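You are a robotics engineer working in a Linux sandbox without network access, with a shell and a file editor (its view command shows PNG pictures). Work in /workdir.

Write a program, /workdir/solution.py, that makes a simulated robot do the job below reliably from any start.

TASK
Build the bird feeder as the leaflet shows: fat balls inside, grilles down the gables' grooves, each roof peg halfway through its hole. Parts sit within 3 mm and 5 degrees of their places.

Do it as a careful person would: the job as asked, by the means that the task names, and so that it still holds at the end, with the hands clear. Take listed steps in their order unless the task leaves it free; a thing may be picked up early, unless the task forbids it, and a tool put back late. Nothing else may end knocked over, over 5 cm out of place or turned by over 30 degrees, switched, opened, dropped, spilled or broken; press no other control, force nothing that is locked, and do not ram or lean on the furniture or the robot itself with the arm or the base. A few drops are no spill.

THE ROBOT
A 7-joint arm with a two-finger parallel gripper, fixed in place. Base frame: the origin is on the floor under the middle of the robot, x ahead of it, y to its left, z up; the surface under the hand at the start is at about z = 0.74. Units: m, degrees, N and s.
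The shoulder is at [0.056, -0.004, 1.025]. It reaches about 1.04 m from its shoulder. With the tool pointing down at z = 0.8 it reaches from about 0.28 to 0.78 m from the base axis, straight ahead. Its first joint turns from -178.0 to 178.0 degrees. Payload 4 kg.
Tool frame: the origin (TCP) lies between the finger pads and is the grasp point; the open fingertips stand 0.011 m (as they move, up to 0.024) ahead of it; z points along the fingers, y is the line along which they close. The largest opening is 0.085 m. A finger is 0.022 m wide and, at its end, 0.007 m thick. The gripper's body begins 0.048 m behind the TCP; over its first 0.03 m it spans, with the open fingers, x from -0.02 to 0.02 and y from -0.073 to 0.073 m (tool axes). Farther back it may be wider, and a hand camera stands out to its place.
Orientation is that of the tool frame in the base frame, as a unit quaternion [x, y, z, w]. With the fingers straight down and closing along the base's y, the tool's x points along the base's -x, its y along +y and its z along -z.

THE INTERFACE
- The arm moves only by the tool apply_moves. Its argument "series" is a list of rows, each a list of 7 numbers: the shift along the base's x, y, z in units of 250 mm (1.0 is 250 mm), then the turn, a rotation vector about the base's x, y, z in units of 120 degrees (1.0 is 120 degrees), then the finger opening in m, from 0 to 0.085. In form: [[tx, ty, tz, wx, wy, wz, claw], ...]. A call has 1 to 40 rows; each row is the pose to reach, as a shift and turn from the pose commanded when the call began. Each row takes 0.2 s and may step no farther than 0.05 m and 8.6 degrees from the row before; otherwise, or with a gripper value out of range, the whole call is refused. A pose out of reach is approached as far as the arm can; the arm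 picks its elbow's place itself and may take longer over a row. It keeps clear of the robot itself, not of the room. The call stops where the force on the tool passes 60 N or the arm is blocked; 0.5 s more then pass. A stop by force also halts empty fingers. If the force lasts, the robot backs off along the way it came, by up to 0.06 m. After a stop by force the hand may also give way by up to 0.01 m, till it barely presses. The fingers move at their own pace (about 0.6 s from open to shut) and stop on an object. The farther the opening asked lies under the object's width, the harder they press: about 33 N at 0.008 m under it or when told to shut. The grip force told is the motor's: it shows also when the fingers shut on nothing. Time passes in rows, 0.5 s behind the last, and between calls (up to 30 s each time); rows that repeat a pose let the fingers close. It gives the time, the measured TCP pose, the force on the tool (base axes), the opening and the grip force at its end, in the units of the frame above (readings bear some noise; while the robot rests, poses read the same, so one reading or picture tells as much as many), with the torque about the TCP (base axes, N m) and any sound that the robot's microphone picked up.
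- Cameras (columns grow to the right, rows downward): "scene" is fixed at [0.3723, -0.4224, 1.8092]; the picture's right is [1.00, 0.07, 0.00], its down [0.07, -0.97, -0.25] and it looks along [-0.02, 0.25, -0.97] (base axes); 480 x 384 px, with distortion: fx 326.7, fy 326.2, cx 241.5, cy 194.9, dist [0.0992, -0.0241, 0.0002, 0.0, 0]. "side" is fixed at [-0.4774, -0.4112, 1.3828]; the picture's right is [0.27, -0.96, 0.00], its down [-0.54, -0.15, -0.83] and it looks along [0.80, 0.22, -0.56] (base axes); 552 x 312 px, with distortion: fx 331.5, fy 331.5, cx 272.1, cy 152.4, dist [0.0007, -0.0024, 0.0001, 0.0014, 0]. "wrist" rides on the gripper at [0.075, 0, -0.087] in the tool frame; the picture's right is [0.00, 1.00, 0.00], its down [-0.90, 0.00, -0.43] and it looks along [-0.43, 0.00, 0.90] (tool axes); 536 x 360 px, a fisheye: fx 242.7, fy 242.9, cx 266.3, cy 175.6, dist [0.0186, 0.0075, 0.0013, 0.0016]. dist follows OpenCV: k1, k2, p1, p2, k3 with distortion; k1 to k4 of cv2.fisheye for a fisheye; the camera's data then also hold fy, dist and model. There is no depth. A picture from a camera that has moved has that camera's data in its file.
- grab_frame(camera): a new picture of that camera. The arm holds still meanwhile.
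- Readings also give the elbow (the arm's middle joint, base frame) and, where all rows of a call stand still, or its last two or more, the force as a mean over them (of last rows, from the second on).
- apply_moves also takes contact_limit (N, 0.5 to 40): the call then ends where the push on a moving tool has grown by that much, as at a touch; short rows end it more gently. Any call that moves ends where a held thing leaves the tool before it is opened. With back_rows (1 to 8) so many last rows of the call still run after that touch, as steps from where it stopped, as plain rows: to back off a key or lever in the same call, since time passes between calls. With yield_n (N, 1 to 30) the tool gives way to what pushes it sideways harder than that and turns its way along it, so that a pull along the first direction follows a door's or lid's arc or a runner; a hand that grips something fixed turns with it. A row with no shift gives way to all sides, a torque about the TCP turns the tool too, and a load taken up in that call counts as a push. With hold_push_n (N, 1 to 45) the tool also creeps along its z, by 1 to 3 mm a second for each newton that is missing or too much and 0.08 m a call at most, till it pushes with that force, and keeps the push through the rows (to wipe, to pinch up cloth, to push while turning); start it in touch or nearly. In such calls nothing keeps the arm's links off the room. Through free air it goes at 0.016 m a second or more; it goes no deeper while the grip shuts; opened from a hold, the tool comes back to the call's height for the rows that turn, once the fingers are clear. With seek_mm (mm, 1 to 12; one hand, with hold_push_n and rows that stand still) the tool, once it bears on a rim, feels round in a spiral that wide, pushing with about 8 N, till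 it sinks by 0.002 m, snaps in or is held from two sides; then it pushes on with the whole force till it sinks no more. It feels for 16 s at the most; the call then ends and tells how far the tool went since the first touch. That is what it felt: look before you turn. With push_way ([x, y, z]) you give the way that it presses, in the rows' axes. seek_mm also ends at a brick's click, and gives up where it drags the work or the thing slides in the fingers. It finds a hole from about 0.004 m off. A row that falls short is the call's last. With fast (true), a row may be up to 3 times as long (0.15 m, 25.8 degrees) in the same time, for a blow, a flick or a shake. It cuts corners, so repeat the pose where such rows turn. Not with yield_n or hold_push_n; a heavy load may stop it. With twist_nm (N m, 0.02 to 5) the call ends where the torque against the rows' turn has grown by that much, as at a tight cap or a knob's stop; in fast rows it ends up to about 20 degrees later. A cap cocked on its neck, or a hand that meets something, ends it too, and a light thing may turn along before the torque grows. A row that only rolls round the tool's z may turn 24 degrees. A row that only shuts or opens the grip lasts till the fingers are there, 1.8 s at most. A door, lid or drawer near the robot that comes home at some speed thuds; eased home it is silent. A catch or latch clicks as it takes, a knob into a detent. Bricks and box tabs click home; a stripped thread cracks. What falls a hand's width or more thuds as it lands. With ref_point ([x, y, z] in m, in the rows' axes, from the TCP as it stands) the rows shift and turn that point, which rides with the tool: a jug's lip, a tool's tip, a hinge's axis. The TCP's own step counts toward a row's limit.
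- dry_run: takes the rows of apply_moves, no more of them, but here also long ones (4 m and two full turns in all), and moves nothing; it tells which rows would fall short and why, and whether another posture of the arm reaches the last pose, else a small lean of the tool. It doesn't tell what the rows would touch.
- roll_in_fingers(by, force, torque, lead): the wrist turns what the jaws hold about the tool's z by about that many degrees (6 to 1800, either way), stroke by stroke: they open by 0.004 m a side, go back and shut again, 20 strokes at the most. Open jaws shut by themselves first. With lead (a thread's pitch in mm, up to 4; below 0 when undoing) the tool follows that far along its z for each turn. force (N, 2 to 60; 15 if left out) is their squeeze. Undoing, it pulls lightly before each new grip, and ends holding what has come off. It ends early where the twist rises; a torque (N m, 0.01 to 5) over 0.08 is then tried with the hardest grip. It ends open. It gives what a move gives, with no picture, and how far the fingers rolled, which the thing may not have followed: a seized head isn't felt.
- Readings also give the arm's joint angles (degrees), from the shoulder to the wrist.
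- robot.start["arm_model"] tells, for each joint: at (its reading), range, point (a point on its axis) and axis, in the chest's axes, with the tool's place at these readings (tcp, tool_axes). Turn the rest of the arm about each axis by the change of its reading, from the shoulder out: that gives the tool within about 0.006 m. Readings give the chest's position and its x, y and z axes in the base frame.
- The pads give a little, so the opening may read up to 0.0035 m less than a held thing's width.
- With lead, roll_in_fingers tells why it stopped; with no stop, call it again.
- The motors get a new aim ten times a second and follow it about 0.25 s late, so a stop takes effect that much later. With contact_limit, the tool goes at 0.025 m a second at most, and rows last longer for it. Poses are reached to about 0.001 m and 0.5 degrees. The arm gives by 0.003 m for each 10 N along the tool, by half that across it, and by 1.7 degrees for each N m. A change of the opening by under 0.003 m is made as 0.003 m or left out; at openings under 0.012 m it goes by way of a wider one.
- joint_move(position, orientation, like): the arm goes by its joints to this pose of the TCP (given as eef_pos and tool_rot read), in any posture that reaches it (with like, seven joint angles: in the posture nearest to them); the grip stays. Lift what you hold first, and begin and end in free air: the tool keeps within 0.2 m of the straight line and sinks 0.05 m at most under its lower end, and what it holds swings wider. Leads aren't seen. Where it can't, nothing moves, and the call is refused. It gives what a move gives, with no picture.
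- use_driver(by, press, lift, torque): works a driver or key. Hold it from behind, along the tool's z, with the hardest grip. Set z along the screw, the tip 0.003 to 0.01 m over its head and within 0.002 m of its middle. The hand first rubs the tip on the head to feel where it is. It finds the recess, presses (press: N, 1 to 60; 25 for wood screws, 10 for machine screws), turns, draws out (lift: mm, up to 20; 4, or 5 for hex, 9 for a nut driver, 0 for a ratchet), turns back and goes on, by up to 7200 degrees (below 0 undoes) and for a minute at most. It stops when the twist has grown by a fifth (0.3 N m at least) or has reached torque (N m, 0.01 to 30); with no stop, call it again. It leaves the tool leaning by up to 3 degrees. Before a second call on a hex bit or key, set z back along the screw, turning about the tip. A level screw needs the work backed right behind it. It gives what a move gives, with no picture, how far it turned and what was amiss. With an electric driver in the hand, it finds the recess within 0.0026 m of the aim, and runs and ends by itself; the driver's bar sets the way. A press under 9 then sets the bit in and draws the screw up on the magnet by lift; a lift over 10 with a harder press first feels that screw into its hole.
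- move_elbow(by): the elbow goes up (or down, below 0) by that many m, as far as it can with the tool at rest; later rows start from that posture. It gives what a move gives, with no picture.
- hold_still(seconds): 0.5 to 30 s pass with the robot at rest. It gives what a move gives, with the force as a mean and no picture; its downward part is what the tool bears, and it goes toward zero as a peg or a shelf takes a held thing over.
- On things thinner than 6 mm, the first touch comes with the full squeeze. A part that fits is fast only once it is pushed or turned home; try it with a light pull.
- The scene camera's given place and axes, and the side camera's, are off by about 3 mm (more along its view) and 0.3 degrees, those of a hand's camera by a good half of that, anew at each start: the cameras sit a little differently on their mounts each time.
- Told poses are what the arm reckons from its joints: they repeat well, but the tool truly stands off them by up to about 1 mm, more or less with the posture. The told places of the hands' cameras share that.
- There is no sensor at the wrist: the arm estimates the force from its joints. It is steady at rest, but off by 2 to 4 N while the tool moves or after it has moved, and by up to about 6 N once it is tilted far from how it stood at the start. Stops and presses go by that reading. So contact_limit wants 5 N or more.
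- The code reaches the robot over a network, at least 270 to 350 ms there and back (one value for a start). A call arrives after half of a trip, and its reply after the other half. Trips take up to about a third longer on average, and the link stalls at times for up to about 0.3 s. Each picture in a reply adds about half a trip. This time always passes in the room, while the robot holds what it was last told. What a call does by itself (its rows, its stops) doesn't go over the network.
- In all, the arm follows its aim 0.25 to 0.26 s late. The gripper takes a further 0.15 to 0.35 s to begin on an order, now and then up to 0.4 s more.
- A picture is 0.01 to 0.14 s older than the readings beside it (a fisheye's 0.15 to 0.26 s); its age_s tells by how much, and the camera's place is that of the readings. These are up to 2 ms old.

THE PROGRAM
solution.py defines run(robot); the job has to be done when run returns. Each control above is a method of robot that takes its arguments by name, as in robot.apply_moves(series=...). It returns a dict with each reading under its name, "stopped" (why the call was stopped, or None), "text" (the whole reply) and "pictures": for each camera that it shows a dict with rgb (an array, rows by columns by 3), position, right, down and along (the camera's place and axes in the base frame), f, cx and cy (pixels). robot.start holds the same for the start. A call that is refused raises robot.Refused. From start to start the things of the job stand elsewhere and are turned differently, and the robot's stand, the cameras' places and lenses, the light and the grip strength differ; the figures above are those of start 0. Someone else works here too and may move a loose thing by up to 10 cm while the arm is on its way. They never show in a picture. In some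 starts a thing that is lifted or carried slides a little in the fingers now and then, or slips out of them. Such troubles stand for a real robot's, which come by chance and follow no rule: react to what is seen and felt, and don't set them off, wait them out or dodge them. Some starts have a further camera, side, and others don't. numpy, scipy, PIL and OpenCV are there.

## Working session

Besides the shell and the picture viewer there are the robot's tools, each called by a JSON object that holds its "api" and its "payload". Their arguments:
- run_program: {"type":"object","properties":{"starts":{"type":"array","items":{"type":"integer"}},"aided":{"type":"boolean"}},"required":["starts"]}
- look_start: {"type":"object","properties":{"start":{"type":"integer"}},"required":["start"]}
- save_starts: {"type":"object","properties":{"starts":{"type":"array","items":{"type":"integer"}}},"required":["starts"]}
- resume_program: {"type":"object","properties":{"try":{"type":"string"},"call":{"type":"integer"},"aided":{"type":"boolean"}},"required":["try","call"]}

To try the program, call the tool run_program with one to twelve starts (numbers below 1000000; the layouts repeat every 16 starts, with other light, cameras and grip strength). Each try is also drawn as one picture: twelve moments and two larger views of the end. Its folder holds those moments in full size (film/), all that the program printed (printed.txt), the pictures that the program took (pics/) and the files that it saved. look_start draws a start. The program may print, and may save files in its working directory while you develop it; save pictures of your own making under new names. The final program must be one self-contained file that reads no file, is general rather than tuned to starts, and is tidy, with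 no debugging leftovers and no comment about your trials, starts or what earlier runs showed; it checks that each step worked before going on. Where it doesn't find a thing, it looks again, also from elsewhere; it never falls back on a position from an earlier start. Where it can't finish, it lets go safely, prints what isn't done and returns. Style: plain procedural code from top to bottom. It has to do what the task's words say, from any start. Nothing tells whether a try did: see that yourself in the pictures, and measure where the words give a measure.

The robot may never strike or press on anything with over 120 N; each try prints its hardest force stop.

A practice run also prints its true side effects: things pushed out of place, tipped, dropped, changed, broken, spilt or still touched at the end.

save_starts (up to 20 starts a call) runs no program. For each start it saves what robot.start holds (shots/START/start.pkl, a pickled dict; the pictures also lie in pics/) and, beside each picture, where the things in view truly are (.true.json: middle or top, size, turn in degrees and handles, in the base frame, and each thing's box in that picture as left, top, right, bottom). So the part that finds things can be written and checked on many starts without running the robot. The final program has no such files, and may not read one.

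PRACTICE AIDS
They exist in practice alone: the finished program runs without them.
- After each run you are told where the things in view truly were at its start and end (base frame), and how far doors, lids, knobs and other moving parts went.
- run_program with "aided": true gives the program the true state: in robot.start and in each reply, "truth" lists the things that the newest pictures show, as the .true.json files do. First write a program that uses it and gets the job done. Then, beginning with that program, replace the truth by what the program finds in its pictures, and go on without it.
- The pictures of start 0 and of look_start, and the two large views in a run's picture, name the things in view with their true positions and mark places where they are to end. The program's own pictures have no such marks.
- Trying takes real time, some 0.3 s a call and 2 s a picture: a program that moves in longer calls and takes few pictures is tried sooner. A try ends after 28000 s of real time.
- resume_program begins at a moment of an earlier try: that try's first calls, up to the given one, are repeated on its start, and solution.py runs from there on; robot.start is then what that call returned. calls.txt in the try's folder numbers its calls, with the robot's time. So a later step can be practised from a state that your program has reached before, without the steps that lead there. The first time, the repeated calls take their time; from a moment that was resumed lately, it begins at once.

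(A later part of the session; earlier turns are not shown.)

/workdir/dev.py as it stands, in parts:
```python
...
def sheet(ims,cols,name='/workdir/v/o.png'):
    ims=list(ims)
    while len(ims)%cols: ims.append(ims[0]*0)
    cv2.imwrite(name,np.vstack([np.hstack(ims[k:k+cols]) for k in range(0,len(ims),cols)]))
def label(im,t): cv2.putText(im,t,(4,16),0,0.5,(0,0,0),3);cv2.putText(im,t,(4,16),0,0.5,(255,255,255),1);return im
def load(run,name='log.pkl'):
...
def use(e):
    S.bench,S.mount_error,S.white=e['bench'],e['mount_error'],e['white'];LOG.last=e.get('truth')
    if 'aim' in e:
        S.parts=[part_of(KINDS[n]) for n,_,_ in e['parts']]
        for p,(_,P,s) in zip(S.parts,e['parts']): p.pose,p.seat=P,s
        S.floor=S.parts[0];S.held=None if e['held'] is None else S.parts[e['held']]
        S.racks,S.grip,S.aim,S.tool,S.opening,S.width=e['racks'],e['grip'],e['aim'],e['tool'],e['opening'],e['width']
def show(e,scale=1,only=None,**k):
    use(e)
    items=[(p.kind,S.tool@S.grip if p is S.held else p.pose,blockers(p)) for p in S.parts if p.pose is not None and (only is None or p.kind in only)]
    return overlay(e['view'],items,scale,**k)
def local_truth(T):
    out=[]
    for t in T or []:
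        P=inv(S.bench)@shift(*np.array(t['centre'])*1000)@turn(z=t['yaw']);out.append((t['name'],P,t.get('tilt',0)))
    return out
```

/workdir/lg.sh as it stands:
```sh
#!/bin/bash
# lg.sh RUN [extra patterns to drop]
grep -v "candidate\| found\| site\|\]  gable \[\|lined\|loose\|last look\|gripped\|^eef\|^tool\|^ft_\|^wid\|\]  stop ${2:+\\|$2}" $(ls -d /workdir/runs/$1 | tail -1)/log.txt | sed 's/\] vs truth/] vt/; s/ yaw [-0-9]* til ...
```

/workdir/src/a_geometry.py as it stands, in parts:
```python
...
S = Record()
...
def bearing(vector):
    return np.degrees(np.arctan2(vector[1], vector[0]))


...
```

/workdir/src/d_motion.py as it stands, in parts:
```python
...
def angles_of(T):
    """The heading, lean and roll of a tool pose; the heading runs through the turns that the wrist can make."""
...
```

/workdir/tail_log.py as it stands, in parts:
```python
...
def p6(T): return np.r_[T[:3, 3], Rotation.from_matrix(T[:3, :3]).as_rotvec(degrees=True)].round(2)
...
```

```bash
cd /workdir && ls runs/023_start408 runs/023_start408/film; ./lg.sh '023_start408' | sed -n '/===== sunflower/,$p' | head -90
```

```text
runs/023_start408:
calls.txt
check.pkl
film
film.png
log.pkl
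log.txt
pics
printed.txt
solution.py

runs/023_start408/film:
00_0s.png
01_48s.png
02_103s.png
03_156s.png
04_222s.png
05_310s.png
06_387s.png
07_543s.png
08_754s.png
09_984s.png
10_1092s.png
11_1273s.png
[240/69] ===== sunflower seed cup [-132. 0. 5.] call 240 real 893 cpu 108 clock 498.4
[243/70]  short [-5.4 -7.51 6.1 -0.12 0.27 0.18] [-360.37 -7.75 53.3] [275. -7. -12.] [2.7, 66.0, 14.1, 35.5, -19.8, 66.9, -32.5] [-365.77 -15.26 59.4
[244/70]  off aim [-2.3 -0.86 4. 0.02 0.05 0.52] 2.0
[245/71] located sunflower seed cup [-380.84 34.5 -18.15 -2.01 -35.92 -0.9] 0.39 0.09 vs truth [-2.7 -17.2 -3.1] t 23
[245/71] TROUBLE the sunflower seed cup isn't where it was
[246/71]  short [5.58 0.79 -16.8 -0.83 -0.47 -0.41] [-362.67 -8.61 107.3] [275.52 -7.02 -12.05] [1.3, 65.9, 14.1, 29.6, -19.2, 73.7, -33.2] [-357.09 -
[247/71]  short [1.72 7.35 6.68 0.04 -0.85 -0.58] [-375.45 -46.59 165.22] [180. 12. -25.] [24.8, 53.3, 42.3, 55.4, -26.2, 54.7, -128.8] [-373.73 -39.2
[254/74]  short [1.44 5.62 11.45 0.61 0.46 -0.16] [-334.88 15.09 41.05] [320. -20. -0.] [-1.4, 60.2, 5.7, 51.6, -10.4, 48.1, 13.7] [-333.44 20.71 52.5
[255/74]  short [-0.26 5.2 12.65 0.31 0.89 -0.42] [-334.88 15.09 41.05] [320. -20. 0.] [-0.9, 60.3, 7.2, 51.3, -12.5, 48.5, 14.4] [-335.14 20.28 53.7]
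[256/74]  !! stopped in row 7: the force on the tool passed its limit at 60 N (the readings are from after the stop); the commanded pose is now the me
[256/74]  short [-4.8 -33.77 3.85 -0.72 -0.36 0.73] [-334.88 15.09 41.05] [320. -20. 0.] [1.9, 57.9, 7.1, 57.7, -11.7, 45.9, 13.2] [-339.68 -18.68 44.
[256/74] TROUBLE stopped in row 7: the force on the tool passed its limit at 60 N (the readings are from after the stop); the commanded pose is now th
[262/76] located sunflower seed cup [-386.5 25.93 -16.49 -1.32 -24.9  3.29] 0.58 0.62 vs truth [-1.4 -0.3 -0.5] t 21
[262/76] plan 37.7 [328.79 -16.71 14.01] 56
[262/76]  no way [-388.33 38.07 63.52] [160. 23. -12.] [-383.42 5.8 45.06] [328.79 -16.71 14.01] True True 31.6718750886659 16.22294611884827
[262/76] TROUBLE no free way
[267/78] located sunflower seed cup [-385.68 26. -16.33 -0.73 -20.92 -0.14] 0.7 0.77 vs truth [-0.5 -0.2 -0.3] t 21
[267/78] plan 41.0 [158.84 20.32 -7.79] 56
[275/79]  off aim [-0.73 -0.62 -1.96 -0.04 -0.25 -0.16] 2.0
[278/80] grip [0.04 0.13 0.04 0.02 0.01 -0.02] 0.63 [-0.57 -0.12 0.83 0.14 -1.63 -0.11] 0.66 vs truth [2.3 1.4 -0.6] t 1
[280/81] grip [0.03 0.14 0.03 0.01 0. -0.02] 0.62 [-0.68 -0.14 1.03 -0.05 -1.72 -0.14] 0.64 vs truth [2.2 1.8 -0.9] t 0
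[281/81] put 0 17.36 [-0.66 0.72 17.15] [-0.32 1.72 0.34] [1.0, 0.6, 0.0] True False
[282/81]  off aim [-0.93 1.83 5.01 -0.69 3.34 0.55] 8.0
[283/81]  short [-1.05 2.01 6.86 -0.87 3.73 0.58] [-136.07 -3.06 33.24] [384.04 40.05 0.07] [5.1, 66.3, 10.5, 48.2, 24.9, 79.9, 62.0] [-137.12 -1.04 4
[283/81] put 1 13.36 [-2.25 1.81 12.92] [-0.87 3.73 0.58] [-2.1, -1.4, 10.1] True False
[285/81] put 2 14.56 [-3.47 3.17 14.18] [-0.49 3.26 0.67] [-0.5, 0.3, 4.1] True False
[286/81]  short [-1.21 0.91 9.11 0.08 0.46 0.02] [-137.11 -1.03 30.19] [384.34 36.28 0.86] [4.9, 66.3, 10.3, 48.0, 24.8, 79.6, 62.0] [-138.32 -0.12 39
[287/81] put 3 14.06 [-3.46 3. 13.66] [-0.8 3.35 0.51] [-1.2, -0.3, 2.1] True False
[288/81]  off aim [-0.71 0.56 4.56 -0.25 0.04 0.03] 8.0
[289/81] put 4 16.56 [-2.59 2.33 16.31] [-0.45 2. 0.17] [0.4, 0.1, -0.5] True False
[290/81]  short [-0.61 0.74 13.81 -0.17 -0.26 -0.09] [-138.13 -0.44 26.59] [384.25 36.31 1.04] [5.0, 66.9, 10.5, 46.8, 24.9, 80.8, 62.2] [-138.75 0.3 
[292/82] grip [0.05 0.15 0.04 0. 0.02 -0.01] 0.61 [-0.72 -0.12 1.28 -0.14 -1.32 -0.06] 0.63 vs truth [1.6 1.1 -0.7] t 1
[293/82] put 5 18.14 [-2.67 1.1 17.96] [-0.44 1.41 -0.3] [0.0, -0.3, -0.6] True False
[294/82]  short [0.39 -1.23 10.37 -0.02 -0.39 -0.42] [-138.64 0.18 31.13] [384.24 36.6 0.74] [5.2, 67.2, 10.6, 46.1, 24.9, 81.8, 62.1] [-138.25 -1.04 
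[295/82] put 6 15.24 [-3.36 1.36 14.9] [-0.54 2.93 0.16] [0.2, -0.3, -0.1] True False
[296/82]  off aim [-0.85 1.55 3.84 -0.12 1.16 0.36] 8.0
[297/82]  short [-2.3 2.79 9.14 -0.59 2.49 0.49] [-136.23 -4.12 33.26] [384.04 40.06 0.06] [5.5, 67.2, 10.7, 46.4, 25.4, 81.7, 62.1] [-138.53 -1.33 42
[297/82] put 7 15.64 [-3.1 2.67 15.34] [-0.59 2.49 0.49] [-1.8, -2.6, 12.9] True False
[298/82]  off aim [-0.5 1.19 4.14 -0.27 1.15 -0.02] 8.0
[299/82]  short [-3.3 1.56 9.24 -0.14 2.64 -0.05] [-134.87 -2.96 33.26] [384.04 40.06 0.06] [5.5, 67.3, 10.9, 46.2, 25.3, 81.9, 61.4] [-138.18 -1.4 42
[299/82] put 8 15.74 [-4.12 1.52 15.45] [-0.14 2.64 -0.05] [-1.8, -3.0, 24.9] True False
[300/82]  off aim [-0.5 1.34 4.24 -0.3 1.16 0.07] 8.0
[301/82]  short [-1.47 2. 9.04 -0.6 2.57 0.16] [-136.77 -2.9 33.26] [384.04 40.06 0.06] [5.4, 67.6, 10.7, 45.6, 25.3, 82.2, 62.1] [-138.25 -0.9 42.3] 
[301/82] put 9 15.54 [-2.29 1.83 15.23] [-0.6 2.57 0.16] [-5.1, -4.3, 34.9] True False
[302/82]  off aim [-0.78 1.34 4.34 -0.27 0.97 0.29] 8.0
[303/82]  off aim [-2.8 2.19 6.64 -0.17 1.93 0.41] 8.0
[304/83] grip [0.04 0.1 0.03 0.02 0.01 -0.02] 0.6 [-0.67 -0.21 1.01 -0.03 -1.64 -0.39] 0.62 vs truth [1.8 0.5 -0.6] t 1
[305/83]  short [-3.32 2.5 9.05 -0.28 2.57 0.34] [-135.35 -4.26 33.25] [384.03 40.06 0.07] [5.6, 67.3, 10.7, 46.3, 25.5, 81.7, 61.8] [-138.67 -1.75 42
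[305/83] put 10 15.55 [-4.14 2.47 15.25] [-0.28 2.57 0.34] [-3.9, -6.1, 46.9] True False
[306/83]  off aim [-0.29 1.12 4.05 -0.2 1.14 0.1] 8.0
[307/83]  !! stopped in row 3: the force on the tool passed its limit at 70 N (the readings are from after the stop); the commanded pose is now the me
[307/83] put 11 14.34 [-5.78 1.99 13.96] [-0.95 3.17 0.44] [1.0, 0.6, 1.9] True False
[308/83]  short [-1.85 2.81 9.79 -0.54 1.09 -0.01] [-138.67 -1.74 30.41] [384.08 37.6 0.93] [4.9, 67.1, 10.2, 46.2, 24.9, 81.1, 62.2] [-140.51 1.07 40
[309/83] put 12 14.75 [-3.97 2.86 14.38] [-0.63 3.04 0.15] [0.5, 0.0, 0.9] True False
[310/83]  off aim [-0.11 0.02 4.78 -0.18 0.79 0.09] 8.0
[311/83]  short [-4.51 0.92 10.35 -0.3 1.99 -0.39] [-134.58 -3.52 33.25] [384.03 40.06 0.07] [5.7, 67.7, 10.9, 45.2, 25.4, 83.1, 61.5] [-139.09 -2.6 4
[311/83] put 13 16.85 [-5.11 0.8 16.61] [-0.3 1.99 -0.39] [2.5, -0.6, 10.6] True False
[312/83]  off aim [-0.43 0.84 4.95 -0.38 1.51 0.19] 8.0
[313/83]  short [-3.23 1.42 9.15 -0.36 2.51 0.13] [-136.57 -2.18 33.25] [384.03 40.06 0.07] [5.5, 67.4, 10.7, 45.8, 25.4, 82.0, 61.7] [-139.8 -0.76 42
[313/83] put 14 15.65 [-4.02 1.33 15.35] [-0.36 2.51 0.13] [0.0, -0.3, 21.7] True False
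[314/83]  off aim [-0.5 0.35 4.15 -0.31 1.12 0.13] 8.0
[315/83]  off aim [-3.77 1.43 6.45 -0.55 2.07 0.07] 8.0
[316/84] grip [0.06 0.17 0.04 -0. 0.03 -0.] 0.6 [-0.68 -0.24 1. -0.1 -1.73 -0.35] 0.64 vs truth [2.3 1. -0.9] t 1
[317/84]  short [-3.56 2.76 8.73 -0.73 2.65 -0.15] [-135.96 -4.65 33.27] [384.04 40.08 0.05] [5.4, 67.6, 10.5, 45.5, 25.2, 82.5, 61.9] [-139.52 -1.89 
[317/84] put 15 15.23 [-4.38 2.53 14.91] [-0.73 2.65 -0.15] [2.6, 0.1, 32.7] True False
[318/84]  off aim [-0.36 0.06 4.23 -0.17 0.88 0.23] 8.0
[319/84]  !! stopped in row 3: the arm was blocked (hand on something outside); the commanded pose is now the measured one [] [0.6, 0.0, 5.5]
[319/84] put 16 16.13 [-7.35 1.46 15.86] [-0.04 2.44 0.29] [0.6, 0.0, 5.5] True False
[320/84]  short [-1.28 1.96 11.16 0.21 1.32 0.58] [-139.51 -1.88 28.64] [383.75 37.36 0.49] [5.0, 66.7, 10.1, 47.1, 25.1, 80.4, 61.7] [-140.8  0.08 39
[321/84] put 17 15.33 [-3.7 2.38 15.02] [-0.44 2.67 0.12] [0.2, -0.9, 0.9] True False
[322/84]  off aim [0.21 0.49 6.03 -0.41 0. -0.29] 8.0
[322/84] TROUBLE the sunflower seed cup doesn't go in
[324/84]  off aim [0.44 -0.42 2.16 -1.17 0.73 0.29] 2.0
[334/86] located sunflower seed cup [-387.44 23.17 -16.87 3.58 -19.82 -22.85] 0.67 0.72 vs truth [-0.9 -0.2 -0.9] t 21
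[334/86] plan 37.9 [338.62 -19.31 7.7] 56
[343/88] grip [-0.27 -0.17 -0.23 0. -0.04 -0.] 0.69 [-0.04 -0.35 -0.52 0.75 0.78 0.28] 0.7 vs truth [0. 0.7 -1.4] t 1
[345/89] grip [-0.26 -0.17 -0.22 0. -0.04 -0.] 0.65 [0.02 -0.24 -0.33 0.46 1.58 -0.14] 0.66 vs truth [-0.1 0. -0.5] t 1
[351/89] put 0 5.48 [-0.45 0.01 5.52] [0.15 -0.23 -0.15] [-1.4, -0.9, 0.9] True False
[358/89] put 1 5.68 [-0.61 -0.22 5.72] [0.15 -0.23 -0.15] [-0.3, -0.5, 2.8] True False
[365/89] put 2 5.48 [-0.28 -0.41 5.52] [0.15 -0.23 -0.15] [-1.1, -0.7, 0.5] True False
[369/89] put 3 5.38 [-0.42 -0.08 5.43] [0.25 -0.34 -0.15] [-0.4, -0.8, 1.0] True False
[376/89] put 4 5.48 [-0.43 -0.14 5.52] [0.41 -0.1 -0.23] [-0.8, -1.3, 0.3] True False
[379/90] grip [-0.27 -0.17 -0.22 0. -0.04 -0.] 0.64 [-0.03 -0.19 -0.49 0.62 1.05 -0.65] 0.66 vs truth [-0. 0.6 -0.4] t 1
[381/90] put 5 5.49 [-0.23 0.16 5.53] [0.41 -0.1 -0.23] [0.1, -0.8, -0.4] True False
[384/90] put 6 5.69 [-0.37 0.19 5.72] [0.42 0.01 -0.2] [-0.4, -0.6, 2.1] True False
[391/90] put 7 5.39 [-0.24 -0.25 5.41] [0.31 0.01 -0.23] [-1.1, 0.3, 0.7] True False
[394/90] put 8 5.59 [-0.29 0.32 5.63] [0.41 -0.1 -0.23] [-0.5, -1.0, 0.3] True False
[397/90] put 9 5.39 [0.06 0.25 5.43] [0.41 -0.1 -0.23] [1.0, -0.3, 1.0] True False
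[400/91] grip [-0.25 -0.17 -0.22 0. -0.03 -0.] 0.63 [-0.21 -0.12 -0.9 -0.04 -0.96 -0.11] 0.65 vs truth [-0.1 0. -1.2] t 1
[402/91] put 10 5.49 [-0.17 0.46 5.54] [0.41 -0.1 -0.23] [-0.2, -1.1, 0.6] True False
```

View /workdir/runs/023_start408/film.png

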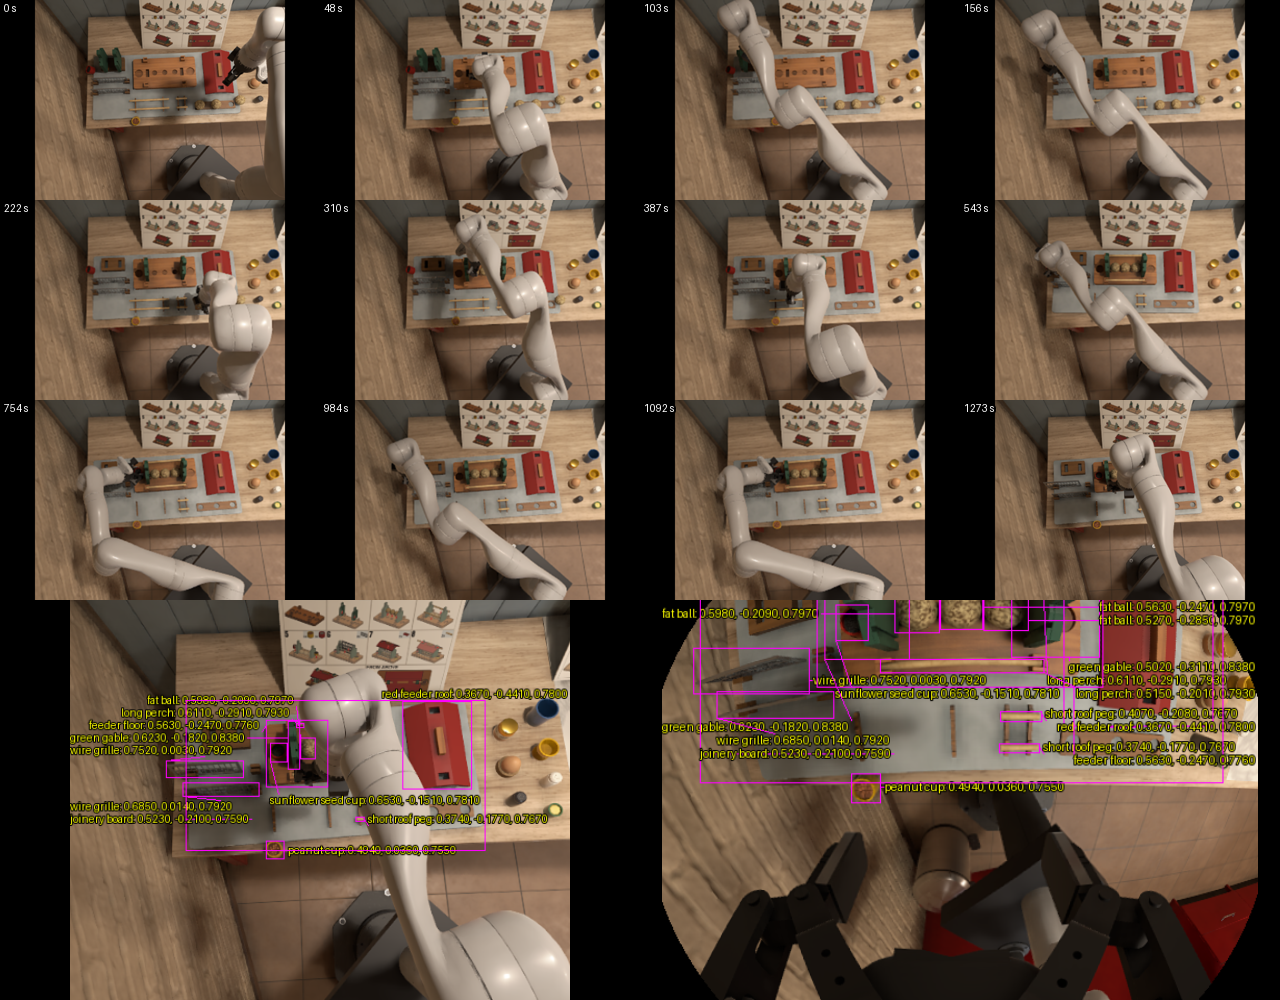

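```bash
cd /workdir && grep -n "short\|!!" runs/023_start408/log.txt | head -12 | cut -c1-700
```

```text
260:[243/70]  short [-5.4 -7.51 6.1 -0.12 0.27 0.18] [-360.37 -7.75 53.3] [275. -7. -12.] [2.7, 66.0, 14.1, 35.5, -19.8, 66.9, -32.5] [-365.77 -15.26 59.4] [275.15 -6.9 -12.28] [2.7, 66.0, 14.1, 35.5, -19.8, 66.9, -32.5] elbow: [0.445, 0.013, 1.1938] joints allow a turn about the tool's z of: [150.0, -220.0] chest position: [-0.0003, 0.0002, 1.0246] chest axes: [[1.0, -0.0001, 0.0003], [0.0001, 1.0, -0.0002], [-0.0003, 0.0002, 1.0]]
265:[246/71]  short [5.58 0.79 -16.8 -0.83 -0.47 -0.41] [-362.67 -8.61 107.3] [275.52 -7.02 -12.05] [1.3, 65.9, 14.1, 29.6, -19.2, 73.7, -33.2] [-357.09 -7.82 90.5] [275.04 -6.15 -11.66] 0.1 joint angles: [1.3, 65.9, 14.1, 29.6, -19.2, 73.7, -33.2] elbow: [0.445, 0.0031, 1.1951] joints allow a turn about the tool's z of: [150.0, -220.0] chest position: [0.0, 0.0002, 1.0246] chest axes: [[1.0, 0.0, 0.0], [0.0, 1.0, -0.0002], [0.0, 0.0002, 1.0]]
266:[247/71]  short [1.72 7.35 6.68 0.04 -0.85 -0.58] [-375.45 -46.59 165.22] [180. 12. -25.] [24.8, 53.3, 42.3, 55.4, -26.2, 54.7, -128.8] [-373.73 -39.24 171.9] [179.61 11.12 -25.06] ger_force: 0.1 joint angles: [24.8, 53.3, 42.3, 55.4, -26.2, 54.7, -128.8] elbow: [0.372, 0.136, 1.273] joints allow a turn about the tool's z of: [60.0, -340.0] chest position: [0.0, 0.0, 1.0246] chest axes: [[1.0, 0.0, 0.0], [0.0, 1.0, 0.0], [0.0, 0.0, 1.0]]
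275:[254/74]  short [1.44 5.62 11.45 0.61 0.46 -0.16] [-334.88 15.09 41.05] [320. -20. -0.] [-1.4, 60.2, 5.7, 51.6, -10.4, 48.1, 13.7] [-333.44 20.71 52.5] [319.87 -20.75 0.17] ngles: [-1.4, 60.2, 5.7, 51.6, -10.4, 48.1, 13.7] elbow: [0.425, -0.0152, 1.234] joints allow a turn about the tool's z of: [210.0, -190.0] chest position: [-0.0003, -0.0001, 1.0246] chest axes: [[1.0, 0.0, 0.0003], [0.0, 1.0, 0.0001], [-0.0003, -0.0001, 1.0]]
276:[255/74]  short [-0.26 5.2 12.65 0.31 0.89 -0.42] [-334.88 15.09 41.05] [320. -20. 0.] [-0.9, 60.3, 7.2, 51.3, -12.5, 48.5, 14.4] [-335.14 20.28 53.7] [319.52 -20.88 -0.35] gles: [-0.9, 60.3, 7.2, 51.3, -12.5, 48.5, 14.4] elbow: [0.426, -0.0109, 1.2332] joints allow a turn about the tool's z of: [210.0, -190.0] chest position: [-0.0005, -0.0001, 1.0246] chest axes: [[1.0, 0.0, 0.0006], [0.0, 1.0, 0.0001], [-0.0006, -0.0001, 1.0]]
277:[256/74]  !! stopped in row 7: the force on the tool passed its limit at 60 N (the readings are from after the stop); the commanded pose is now the measured one [] [-1.1, -1.5, 2.2]
278:[256/74]  short [-4.8 -33.77 3.85 -0.72 -0.36 0.73] [-334.88 15.09 41.05] [320. -20. 0.] [1.9, 57.9, 7.1, 57.7, -11.7, 45.9, 13.2] [-339.68 -18.68 44.9] [320.67 -19.26 -0.33] .0, 1.0246] chest axes: [[1.0, 0.0, 0.0], [0.0, 1.0, 0.0], [0.0, 0.0, 1.0]] stops so far: 1, the hardest at 60 N stopped in row 7: the force on the tool passed its limit at 60 N (the readings are from after the stop); the commanded pose is now the measured one
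302:[283/81]  short [-1.05 2.01 6.86 -0.87 3.73 0.58] [-136.07 -3.06 33.24] [384.04 40.05 0.07] [5.1, 66.3, 10.5, 48.2, 24.9, 79.9, 62.0] [-137.12 -1.04 40.1] [384.34 36.28 0.86] 8.2, 24.9, 79.9, 62.0] elbow: [0.4449, 0.0291, 1.1931] joints allow a turn about the tool's z of: [260.0, -120.0] chest position: [-0.0003, 0.0, 1.0246] chest axes: [[1.0, 0.0, 0.0003], [0.0, 1.0, 0.0], [-0.0003, 0.0, 1.0]] stops so far: 1, the hardest at 60 N
308:[286/81]  short [-1.21 0.91 9.11 0.08 0.46 0.02] [-137.11 -1.03 30.19] [384.34 36.28 0.86] [4.9, 66.3, 10.3, 48.0, 24.8, 79.6, 62.0] [-138.32 -0.12 39.3] [384.27 35.89 1.15] 48.0, 24.8, 79.6, 62.0] elbow: [0.4451, 0.028, 1.1929] joints allow a turn about the tool's z of: [260.0, -120.0] chest position: [-0.0001, 0.0, 1.0246] chest axes: [[1.0, 0.0, 0.0001], [0.0, 1.0, 0.0], [-0.0001, 0.0, 1.0]] stops so far: 1, the hardest at 60 N
316:[290/81]  short [-0.61 0.74 13.81 -0.17 -0.26 -0.09] [-138.13 -0.44 26.59] [384.25 36.31 1.04] [5.0, 66.9, 10.5, 46.8, 24.9, 80.8, 62.2] [-138.75 0.3 40.4] [384.24 36.48 0.76] 46.8, 24.9, 80.8, 62.2] elbow: [0.446, 0.0291, 1.1889] joints allow a turn about the tool's z of: [260.0, -120.0] chest position: [-0.0002, 0.0, 1.0246] chest axes: [[1.0, 0.0, 0.0002], [0.0, 1.0, 0.0], [-0.0002, 0.0, 1.0]] stops so far: 1, the hardest at 60 N
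326:[294/82]  short [0.39 -1.23 10.37 -0.02 -0.39 -0.42] [-138.64 0.18 31.13] [384.24 36.6 0.74] [5.2, 67.2, 10.6, 46.1, 24.9, 81.8, 62.1] [-138.25 -1.04 41.5] [383.88 36.96 0.55] 6.1, 24.9, 81.8, 62.1] elbow: [0.4469, 0.0301, 1.1871] joints allow a turn about the tool's z of: [260.0, -120.0] chest position: [-0.0002, 0.0, 1.0246] chest axes: [[1.0, 0.0, 0.0002], [0.0, 1.0, 0.0], [-0.0002, 0.0, 1.0]] stops so far: 1, the hardest at 60 N
331:[297/82]  short [-2.3 2.79 9.14 -0.59 2.49 0.49] [-136.23 -4.12 33.26] [384.04 40.06 0.06] [5.5, 67.2, 10.7, 46.4, 25.4, 81.7, 62.1] [-138.53 -1.33 42.4] [384.35 37.55 0.58] 6.4, 25.4, 81.7, 62.1] elbow: [0.4469, 0.0319, 1.1869] joints allow a turn about the tool's z of: [260.0, -120.0] chest position: [-0.0003, 0.0, 1.0246] chest axes: [[1.0, 0.0, 0.0003], [0.0, 1.0, 0.0], [-0.0003, 0.0, 1.0]] stops so far: 1, the hardest at 60 N
```

```bash
cd /workdir && ls shots/8/pics runs/023_start408/pics | head -20; python -c "
import cv2,numpy as np,glob
f=sorted(glob.glob('shots/8/pics/*.png'))
print(f)
ims=[cv2.resize(cv2.imread(x),(720,540)) for x in f]+[cv2.resize(cv2.imread('runs/023_start408/film/'+n),(720,540)) for n in ('07_543s.png','08_754s.png')]
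ims=ims[-4:]
cv2.imwrite('v/o.png',np.vstack([np.hstack(ims[:2]),np.hstack(ims[2:])]))
"; sed -n 240,260p runs/023_start408/calls.txt | cut -c1-250
```

```text
runs/023_start408/pics:
000_scene.json
000_scene.png
000_side.json
000_side.png
000_wrist.json
000_wrist.png
004_wrist.json
004_wrist.png
006_wrist.json
006_wrist.png
009_wrist.json
009_wrist.png
011_wrist.json
011_wrist.png
014_wrist.json
014_wrist.png
016_wrist.json
016_wrist.png
019_wrist.json
['shots/8/pics/000_scene.png', 'shots/8/pics/000_side.png', 'shots/8/pics/000_wrist.png']
240 498.7 s grab_frame
241 504.5 s apply_moves
242 504.8 s grab_frame
243 509.5 s apply_moves
244 511.1 s apply_moves
245 511.4 s grab_frame
246 515.7 s apply_moves
247 519.9 s apply_moves
248 521.6 s apply_moves
249 522.0 s grab_frame
250 526.5 s apply_moves
251 526.8 s grab_frame
252 531.5 s apply_moves
253 531.8 s grab_frame
254 542.6 s apply_moves
255 544.4 s apply_moves
256 546.5 s apply_moves
257 549.5 s apply_moves
258 551.9 s apply_moves
259 552.2 s grab_frame
260 557.5 s apply_moves
```

View /workdir/v/o.png

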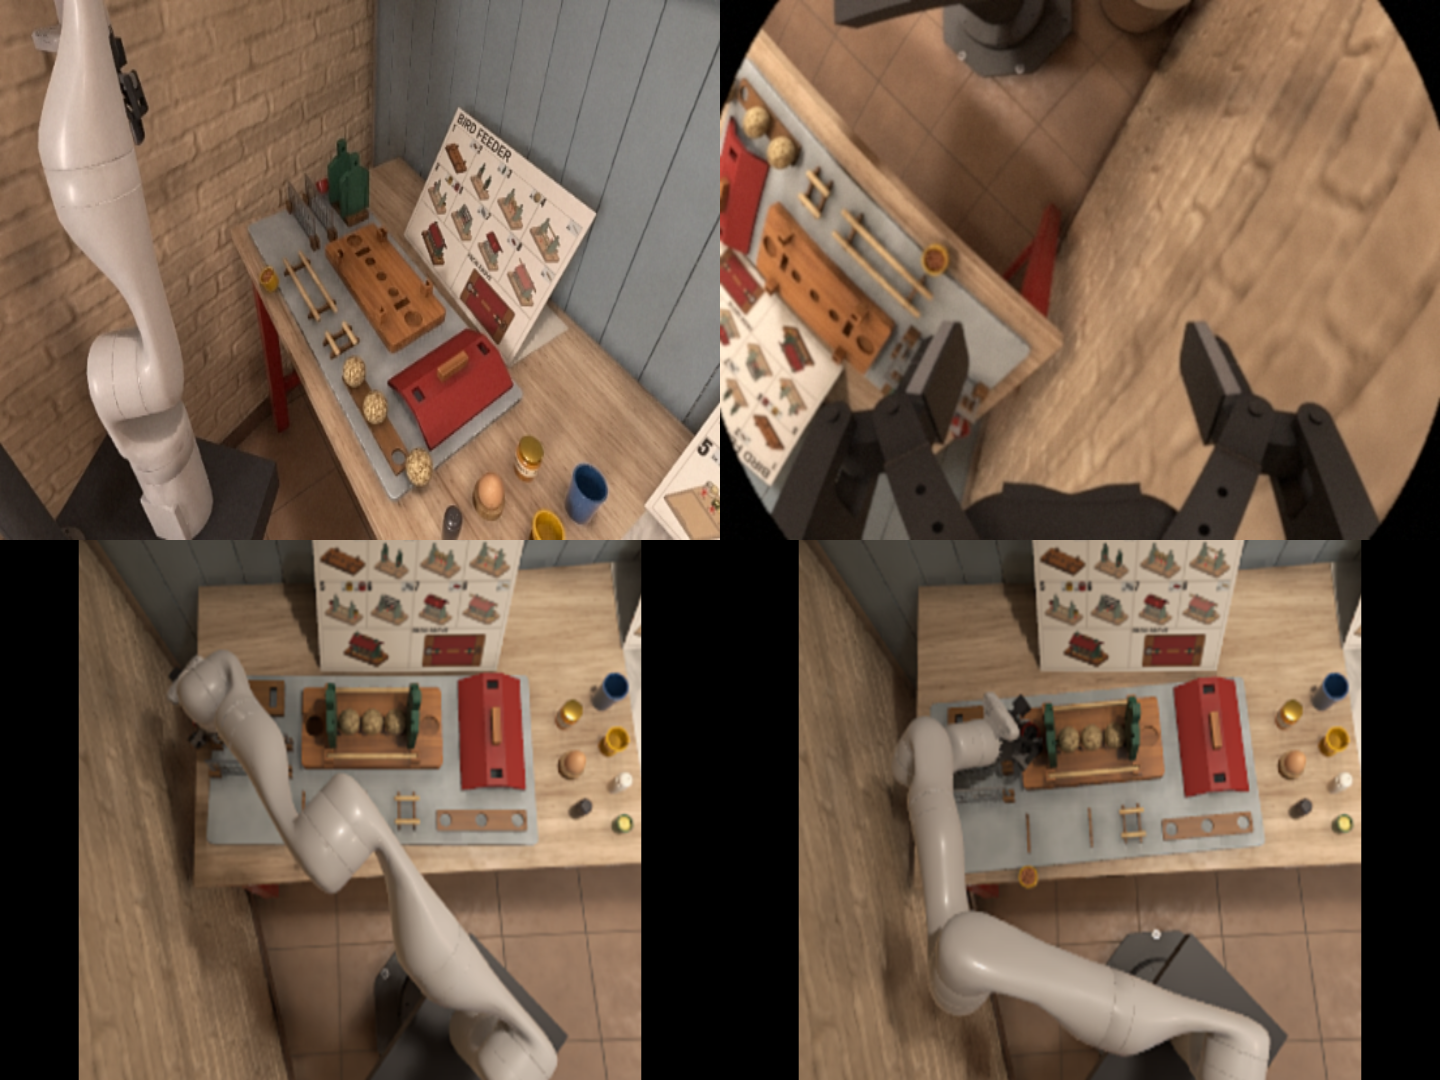

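```bash
cd /workdir && grep -n " 75[0-9]\.[0-9] s\| 54[0-9]\.[0-9] s" runs/023_start408/calls.txt | head; cat runs/023_start408/printed.txt | tail -30 | cut -c1-300; python - <<'E'
from dev import *
E=load('023_start408')
for e in E:
    if 238<e['call']<360:
        use(e)
        b=[t for t in local_truth(e['truth']) if 'board' in t[0] or 'floor' in t[0]]
        print(e['call'],p6(e['tool'])[:3],angles_of(e['tool']),[(n[:8],P[:2,3].round(1),round(bearing(P[:3,0]),1)) for n,P,t in b])
print(S.bench)
E
```

```text
254:254 542.6 s apply_moves
255:255 544.4 s apply_moves
256:256 546.5 s apply_moves
257:257 549.5 s apply_moves
372:372 750.7 s apply_moves
373:373 751.8 s apply_moves
374:374 752.8 s apply_moves
375:375 753.7 s apply_moves
376:376 755.6 s apply_moves
377:377 756.6 s apply_moves
Stopped: a sunflower seed cup doesn't sit right. Not done: sunflower seed cup, peanut cup, grille, grille, roof, roof peg, roof peg
240 [  6.39 -65.87 159.2 ] [179.79  15.04   0.03] [('feeder f', array([3.1, 0.7]), np.float64(0.1)), ('joinery ', array([  3.2, -54.5]), np.float64(0.1))]
242 [-393.9    17.86   64.6 ] [180.05  15.   -11.94] [('feeder f', array([3.1, 0.7]), np.float64(0.1)), ('joinery ', array([  3.2, -54.5]), np.float64(0.1))]
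245 [-362.67   -8.61   57.3 ] [275.52  -7.02 -12.05] [('joinery ', array([  5.3, -35.4]), np.float64(-2.9)), ('feeder f', array([ 8. , 18.3]), np.float64(-2.9))]
249 [-374.77  -46.53  165.2 ] [180.14  11.77 -24.8 ] [('joinery ', array([  5.3, -35.4]), np.float64(-2.9)), ('feeder f', array([ 8. , 18.3]), np.float64(-2.9))]
251 [-340.63  -39.33  163.4 ] [269.89 -11.97 -11.96] [('joinery ', array([  5.3, -35.4]), np.float64(-2.9)), ('feeder f', array([ 8. , 18.3]), np.float64(-2.9))]
253 [-305.62   -3.5   164.3 ] [360.03 -12.16  12.12] [('joinery ', array([  5.3, -35.4]), np.float64(-2.9)), ('feeder f', array([ 8. , 18.3]), np.float64(-2.9))]
259 [-357.18    5.97   46.1 ] [279.68 -11.82 -11.74] [('feeder f', array([ 4.5, -7.8]), np.float64(1.1)), ('joinery ', array([  6.7, -62.3]), np.float64(1.1))]
262 [-388.7    37.95   61.9 ] [159.85  23.19 -11.83] [('feeder f', array([ 4.5, -7.8]), np.float64(1.1)), ('joinery ', array([  6.7, -62.3]), np.float64(1.1))]
265 [-401.66    8.51   64.4 ] [179.9   15.09 -11.7 ] [('feeder f', array([ 4.5, -7.8]), np.float64(1.1)), ('joinery ', array([  6.7, -62.3]), np.float64(1.1))]
267 [-367.96  -17.31   51.9 ] [275.04  -6.8  -11.53] [('joinery ', array([  6.7, -62.3]), np.float64(1.1)), ('feeder f', array([ 4.5, -7.8]), np.float64(1.1))]
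270 [-374.09   11.1    44.3 ] [159.17  20.18  -7.6 ] [('feeder f', array([  4.5, -12.1]), np.float64(2.1)), ('joinery ', array([  6.7, -66.5]), np.float64(2.1))]
278 [-135.98   -3.16   56.3 ] [384.09  40.23  -0.12] [('feeder f', array([  4.5, -12.1]), np.float64(2.1)), ('joinery ', array([  6.7, -66.5]), np.float64(2.1))]
280 [-136.2    -2.24   45.4 ] [384.36  38.97   0.33] [('feeder f', array([  4.5, -12.1]), np.float64(2.1)), ('joinery ', array([  6.7, -66.5]), np.float64(2.1))]
292 [-138.18   -1.4    43.6 ] [383.88  38.05   0.41] [('feeder f', array([  4.5, -12.1]), np.float64(2.1)), ('joinery ', array([  6.7, -66.5]), np.float64(2.1))]
304 [-138.6    -1.12   43.4 ] [384.22  38.23   0.74] [('feeder f', array([  4.5, -12.1]), np.float64(2.1)), ('joinery ', array([  6.7, -66.5]), np.float64(2.1))]
316 [-139.59   -1.82   43.2 ] [383.98  37.94   0.44] [('feeder f', array([  4.5, -12.1]), np.float64(2.1)), ('joinery ', array([  6.7, -66.5]), np.float64(2.1))]
332 [-395.01    3.29   63.6 ] [199.57  14.74 -12.02] [('feeder f', array([  4.5, -12.1]), np.float64(2.1)), ('joinery ', array([  6.7, -66.5]), np.float64(2.1))]
334 [-355.46   -9.16   52.7 ] [294.78  -7.14 -12.25] [('feeder f', array([  4.5, -12.1]), np.float64(2.1)), ('joinery ', array([  6.7, -66.5]), np.float64(2.1))]
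336 [-375.64    9.12   45.9 ] [338.21 -19.41   7.5 ] [('feeder f', array([  4.5, -12.1]), np.float64(2.1)), ('joinery ', array([  6.7, -66.5]), np.float64(2.1))]
343 [-135.2    -4.93   56.6 ] [215.99 -38.25  -0.06] [('feeder f', array([  4.5, -12.1]), np.float64(2.1)), ('joinery ', array([  6.7, -66.5]), np.float64(2.1))]
345 [-134.78   -4.36   37.3 ] [215.9  -38.36  -0.02] [('feeder f', array([  4.5, -12.1]), np.float64(2.1)), ('joinery ', array([  6.7, -66.5]), np.float64(2.1))]
[[  -0.71    0.71    0.    574.73]
 [  -0.71   -0.71    0.   -252.34]
 [   0.      0.      1.    776.  ]
 [   0.      0.      0.      1.  ]]
```

```bash
cd /workdir && grep "found" runs/023_start408/log.txt | cut -c1-170; python - <<'E'
from dev import *
E=load('023_start408')
ims=[]
for e in E:
    if e['call'] in (242,245,249,251,253,259):
        ims.append(label(show(e,1.2),str(e['call'])))
        print(e['call'],[(n[:8],P[:3,3].round(0),round(bearing(P[:3,0])),t) for n,P,t in local_truth(e['truth']) if 'grille' in n or 'rack' in n or 'stand' in n])
sheet(ims,2)
E
```

```text
[27/13] found roof [278.2 -9.64 13.1 0.2 0.39 89.98] vs truth [0. -0.1 -0.9] yaw -0 tilt 0
[27/13] found gable [-227.25 59.89 -6.1 -0.16 -0.57 179.86] vs truth [-0.4 -0.5 0.4] yaw -0 tilt 0
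[27/13] found gable [-297.72 59.67 -5.54 -0.64 0.65 -179.56] vs truth [-0.9 0.1 1.] yaw -180 tilt 0
[27/13] found grille [-270.72 -90.48 15.52 -0.14 -0.32 -0.03] vs truth [0.4 -0.2 -0.5] yaw -0 tilt 0
[27/13] found perch [-81.96 -184.93 -10.48 0.  0.29 -0.08] vs truth [-0.5 -0.2 -1.5] yaw -0 tilt 0
[27/13] found perch [-81.66 -140.16 -11.94 -0.  0.54 0.15] vs truth [-0.1 -0.7 -2.9] yaw 0 tilt 0
[27/13] found fat ball [167.57 -179.57 4.49 0.  0.  0.] vs truth [-0.6 -0.2 -0.5] yaw -0 tilt 0
[27/13] found fat ball [247.62 -179.33 4.68 0.  0.  0.] vs truth [-1.1 -0.1 -0.3] yaw -0 tilt 0
[27/13] found fat ball [367.48 -163.49 0.13 0.  0.  0.] vs truth [-0.7 -0.7 0.1] yaw -176 tilt 0
[27/13] found roof peg [81.28 -185.28 -10.55 0.  1.06 -0.14] vs truth [0.1 -0.8 -1.6] yaw -0 tilt 0
[27/13] found roof peg [81.29 -140.14 -11.93 -0.  0.49 1.02] vs truth [0.2 -0.9 -2.9] yaw 1 tilt 0
[27/13] found sunflower seed cup [-379.46 34.68 -16.24 169.64 0.07 59.81] vs truth [-2.8 1.4 -3.2] yaw 89 tilt 36
[27/13] found peanut cup [-151.8 -240.44 -15.25 25.04 -0.85 -0.19] vs truth [-1.1 -0.4 -0.2] yaw -162 tilt 25
[253/74] found sunflower seed cup [-379.99 52.94 -18.4 -2.99 -24.87 0.66] vs truth [-1.9 1.3 -3.4] yaw 58 tilt 23
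242 [('wire gri', array([-274.,  -35.,   16.]), 0, 0), ('wire gri', array([-271.,  -90.,   16.]), 0, 0)]
245 [('wire gri', array([-269.,   -2.,   16.]), -3, 2), ('wire gri', array([-270.,  -58.,   16.]), -3, 0)]
249 [('wire gri', array([-262.,   -3.,   16.]), -3, 0), ('wire gri', array([-270.,  -58.,   16.]), -3, 0)]
251 [('wire gri', array([-262.,   -3.,   16.]), -3, 0), ('wire gri', array([-270.,  -58.,   16.]), -3, 0)]
253 [('wire gri', array([-262.,   -3.,   16.]), -3, 0), ('wire gri', array([-270.,  -58.,   16.]), -3, 0)]
259 [('wire gri', array([-263.,  -48.,   16.]), 1, 0), ('wire gri', array([-267., -103.,   16.]), 1, 0)]
```

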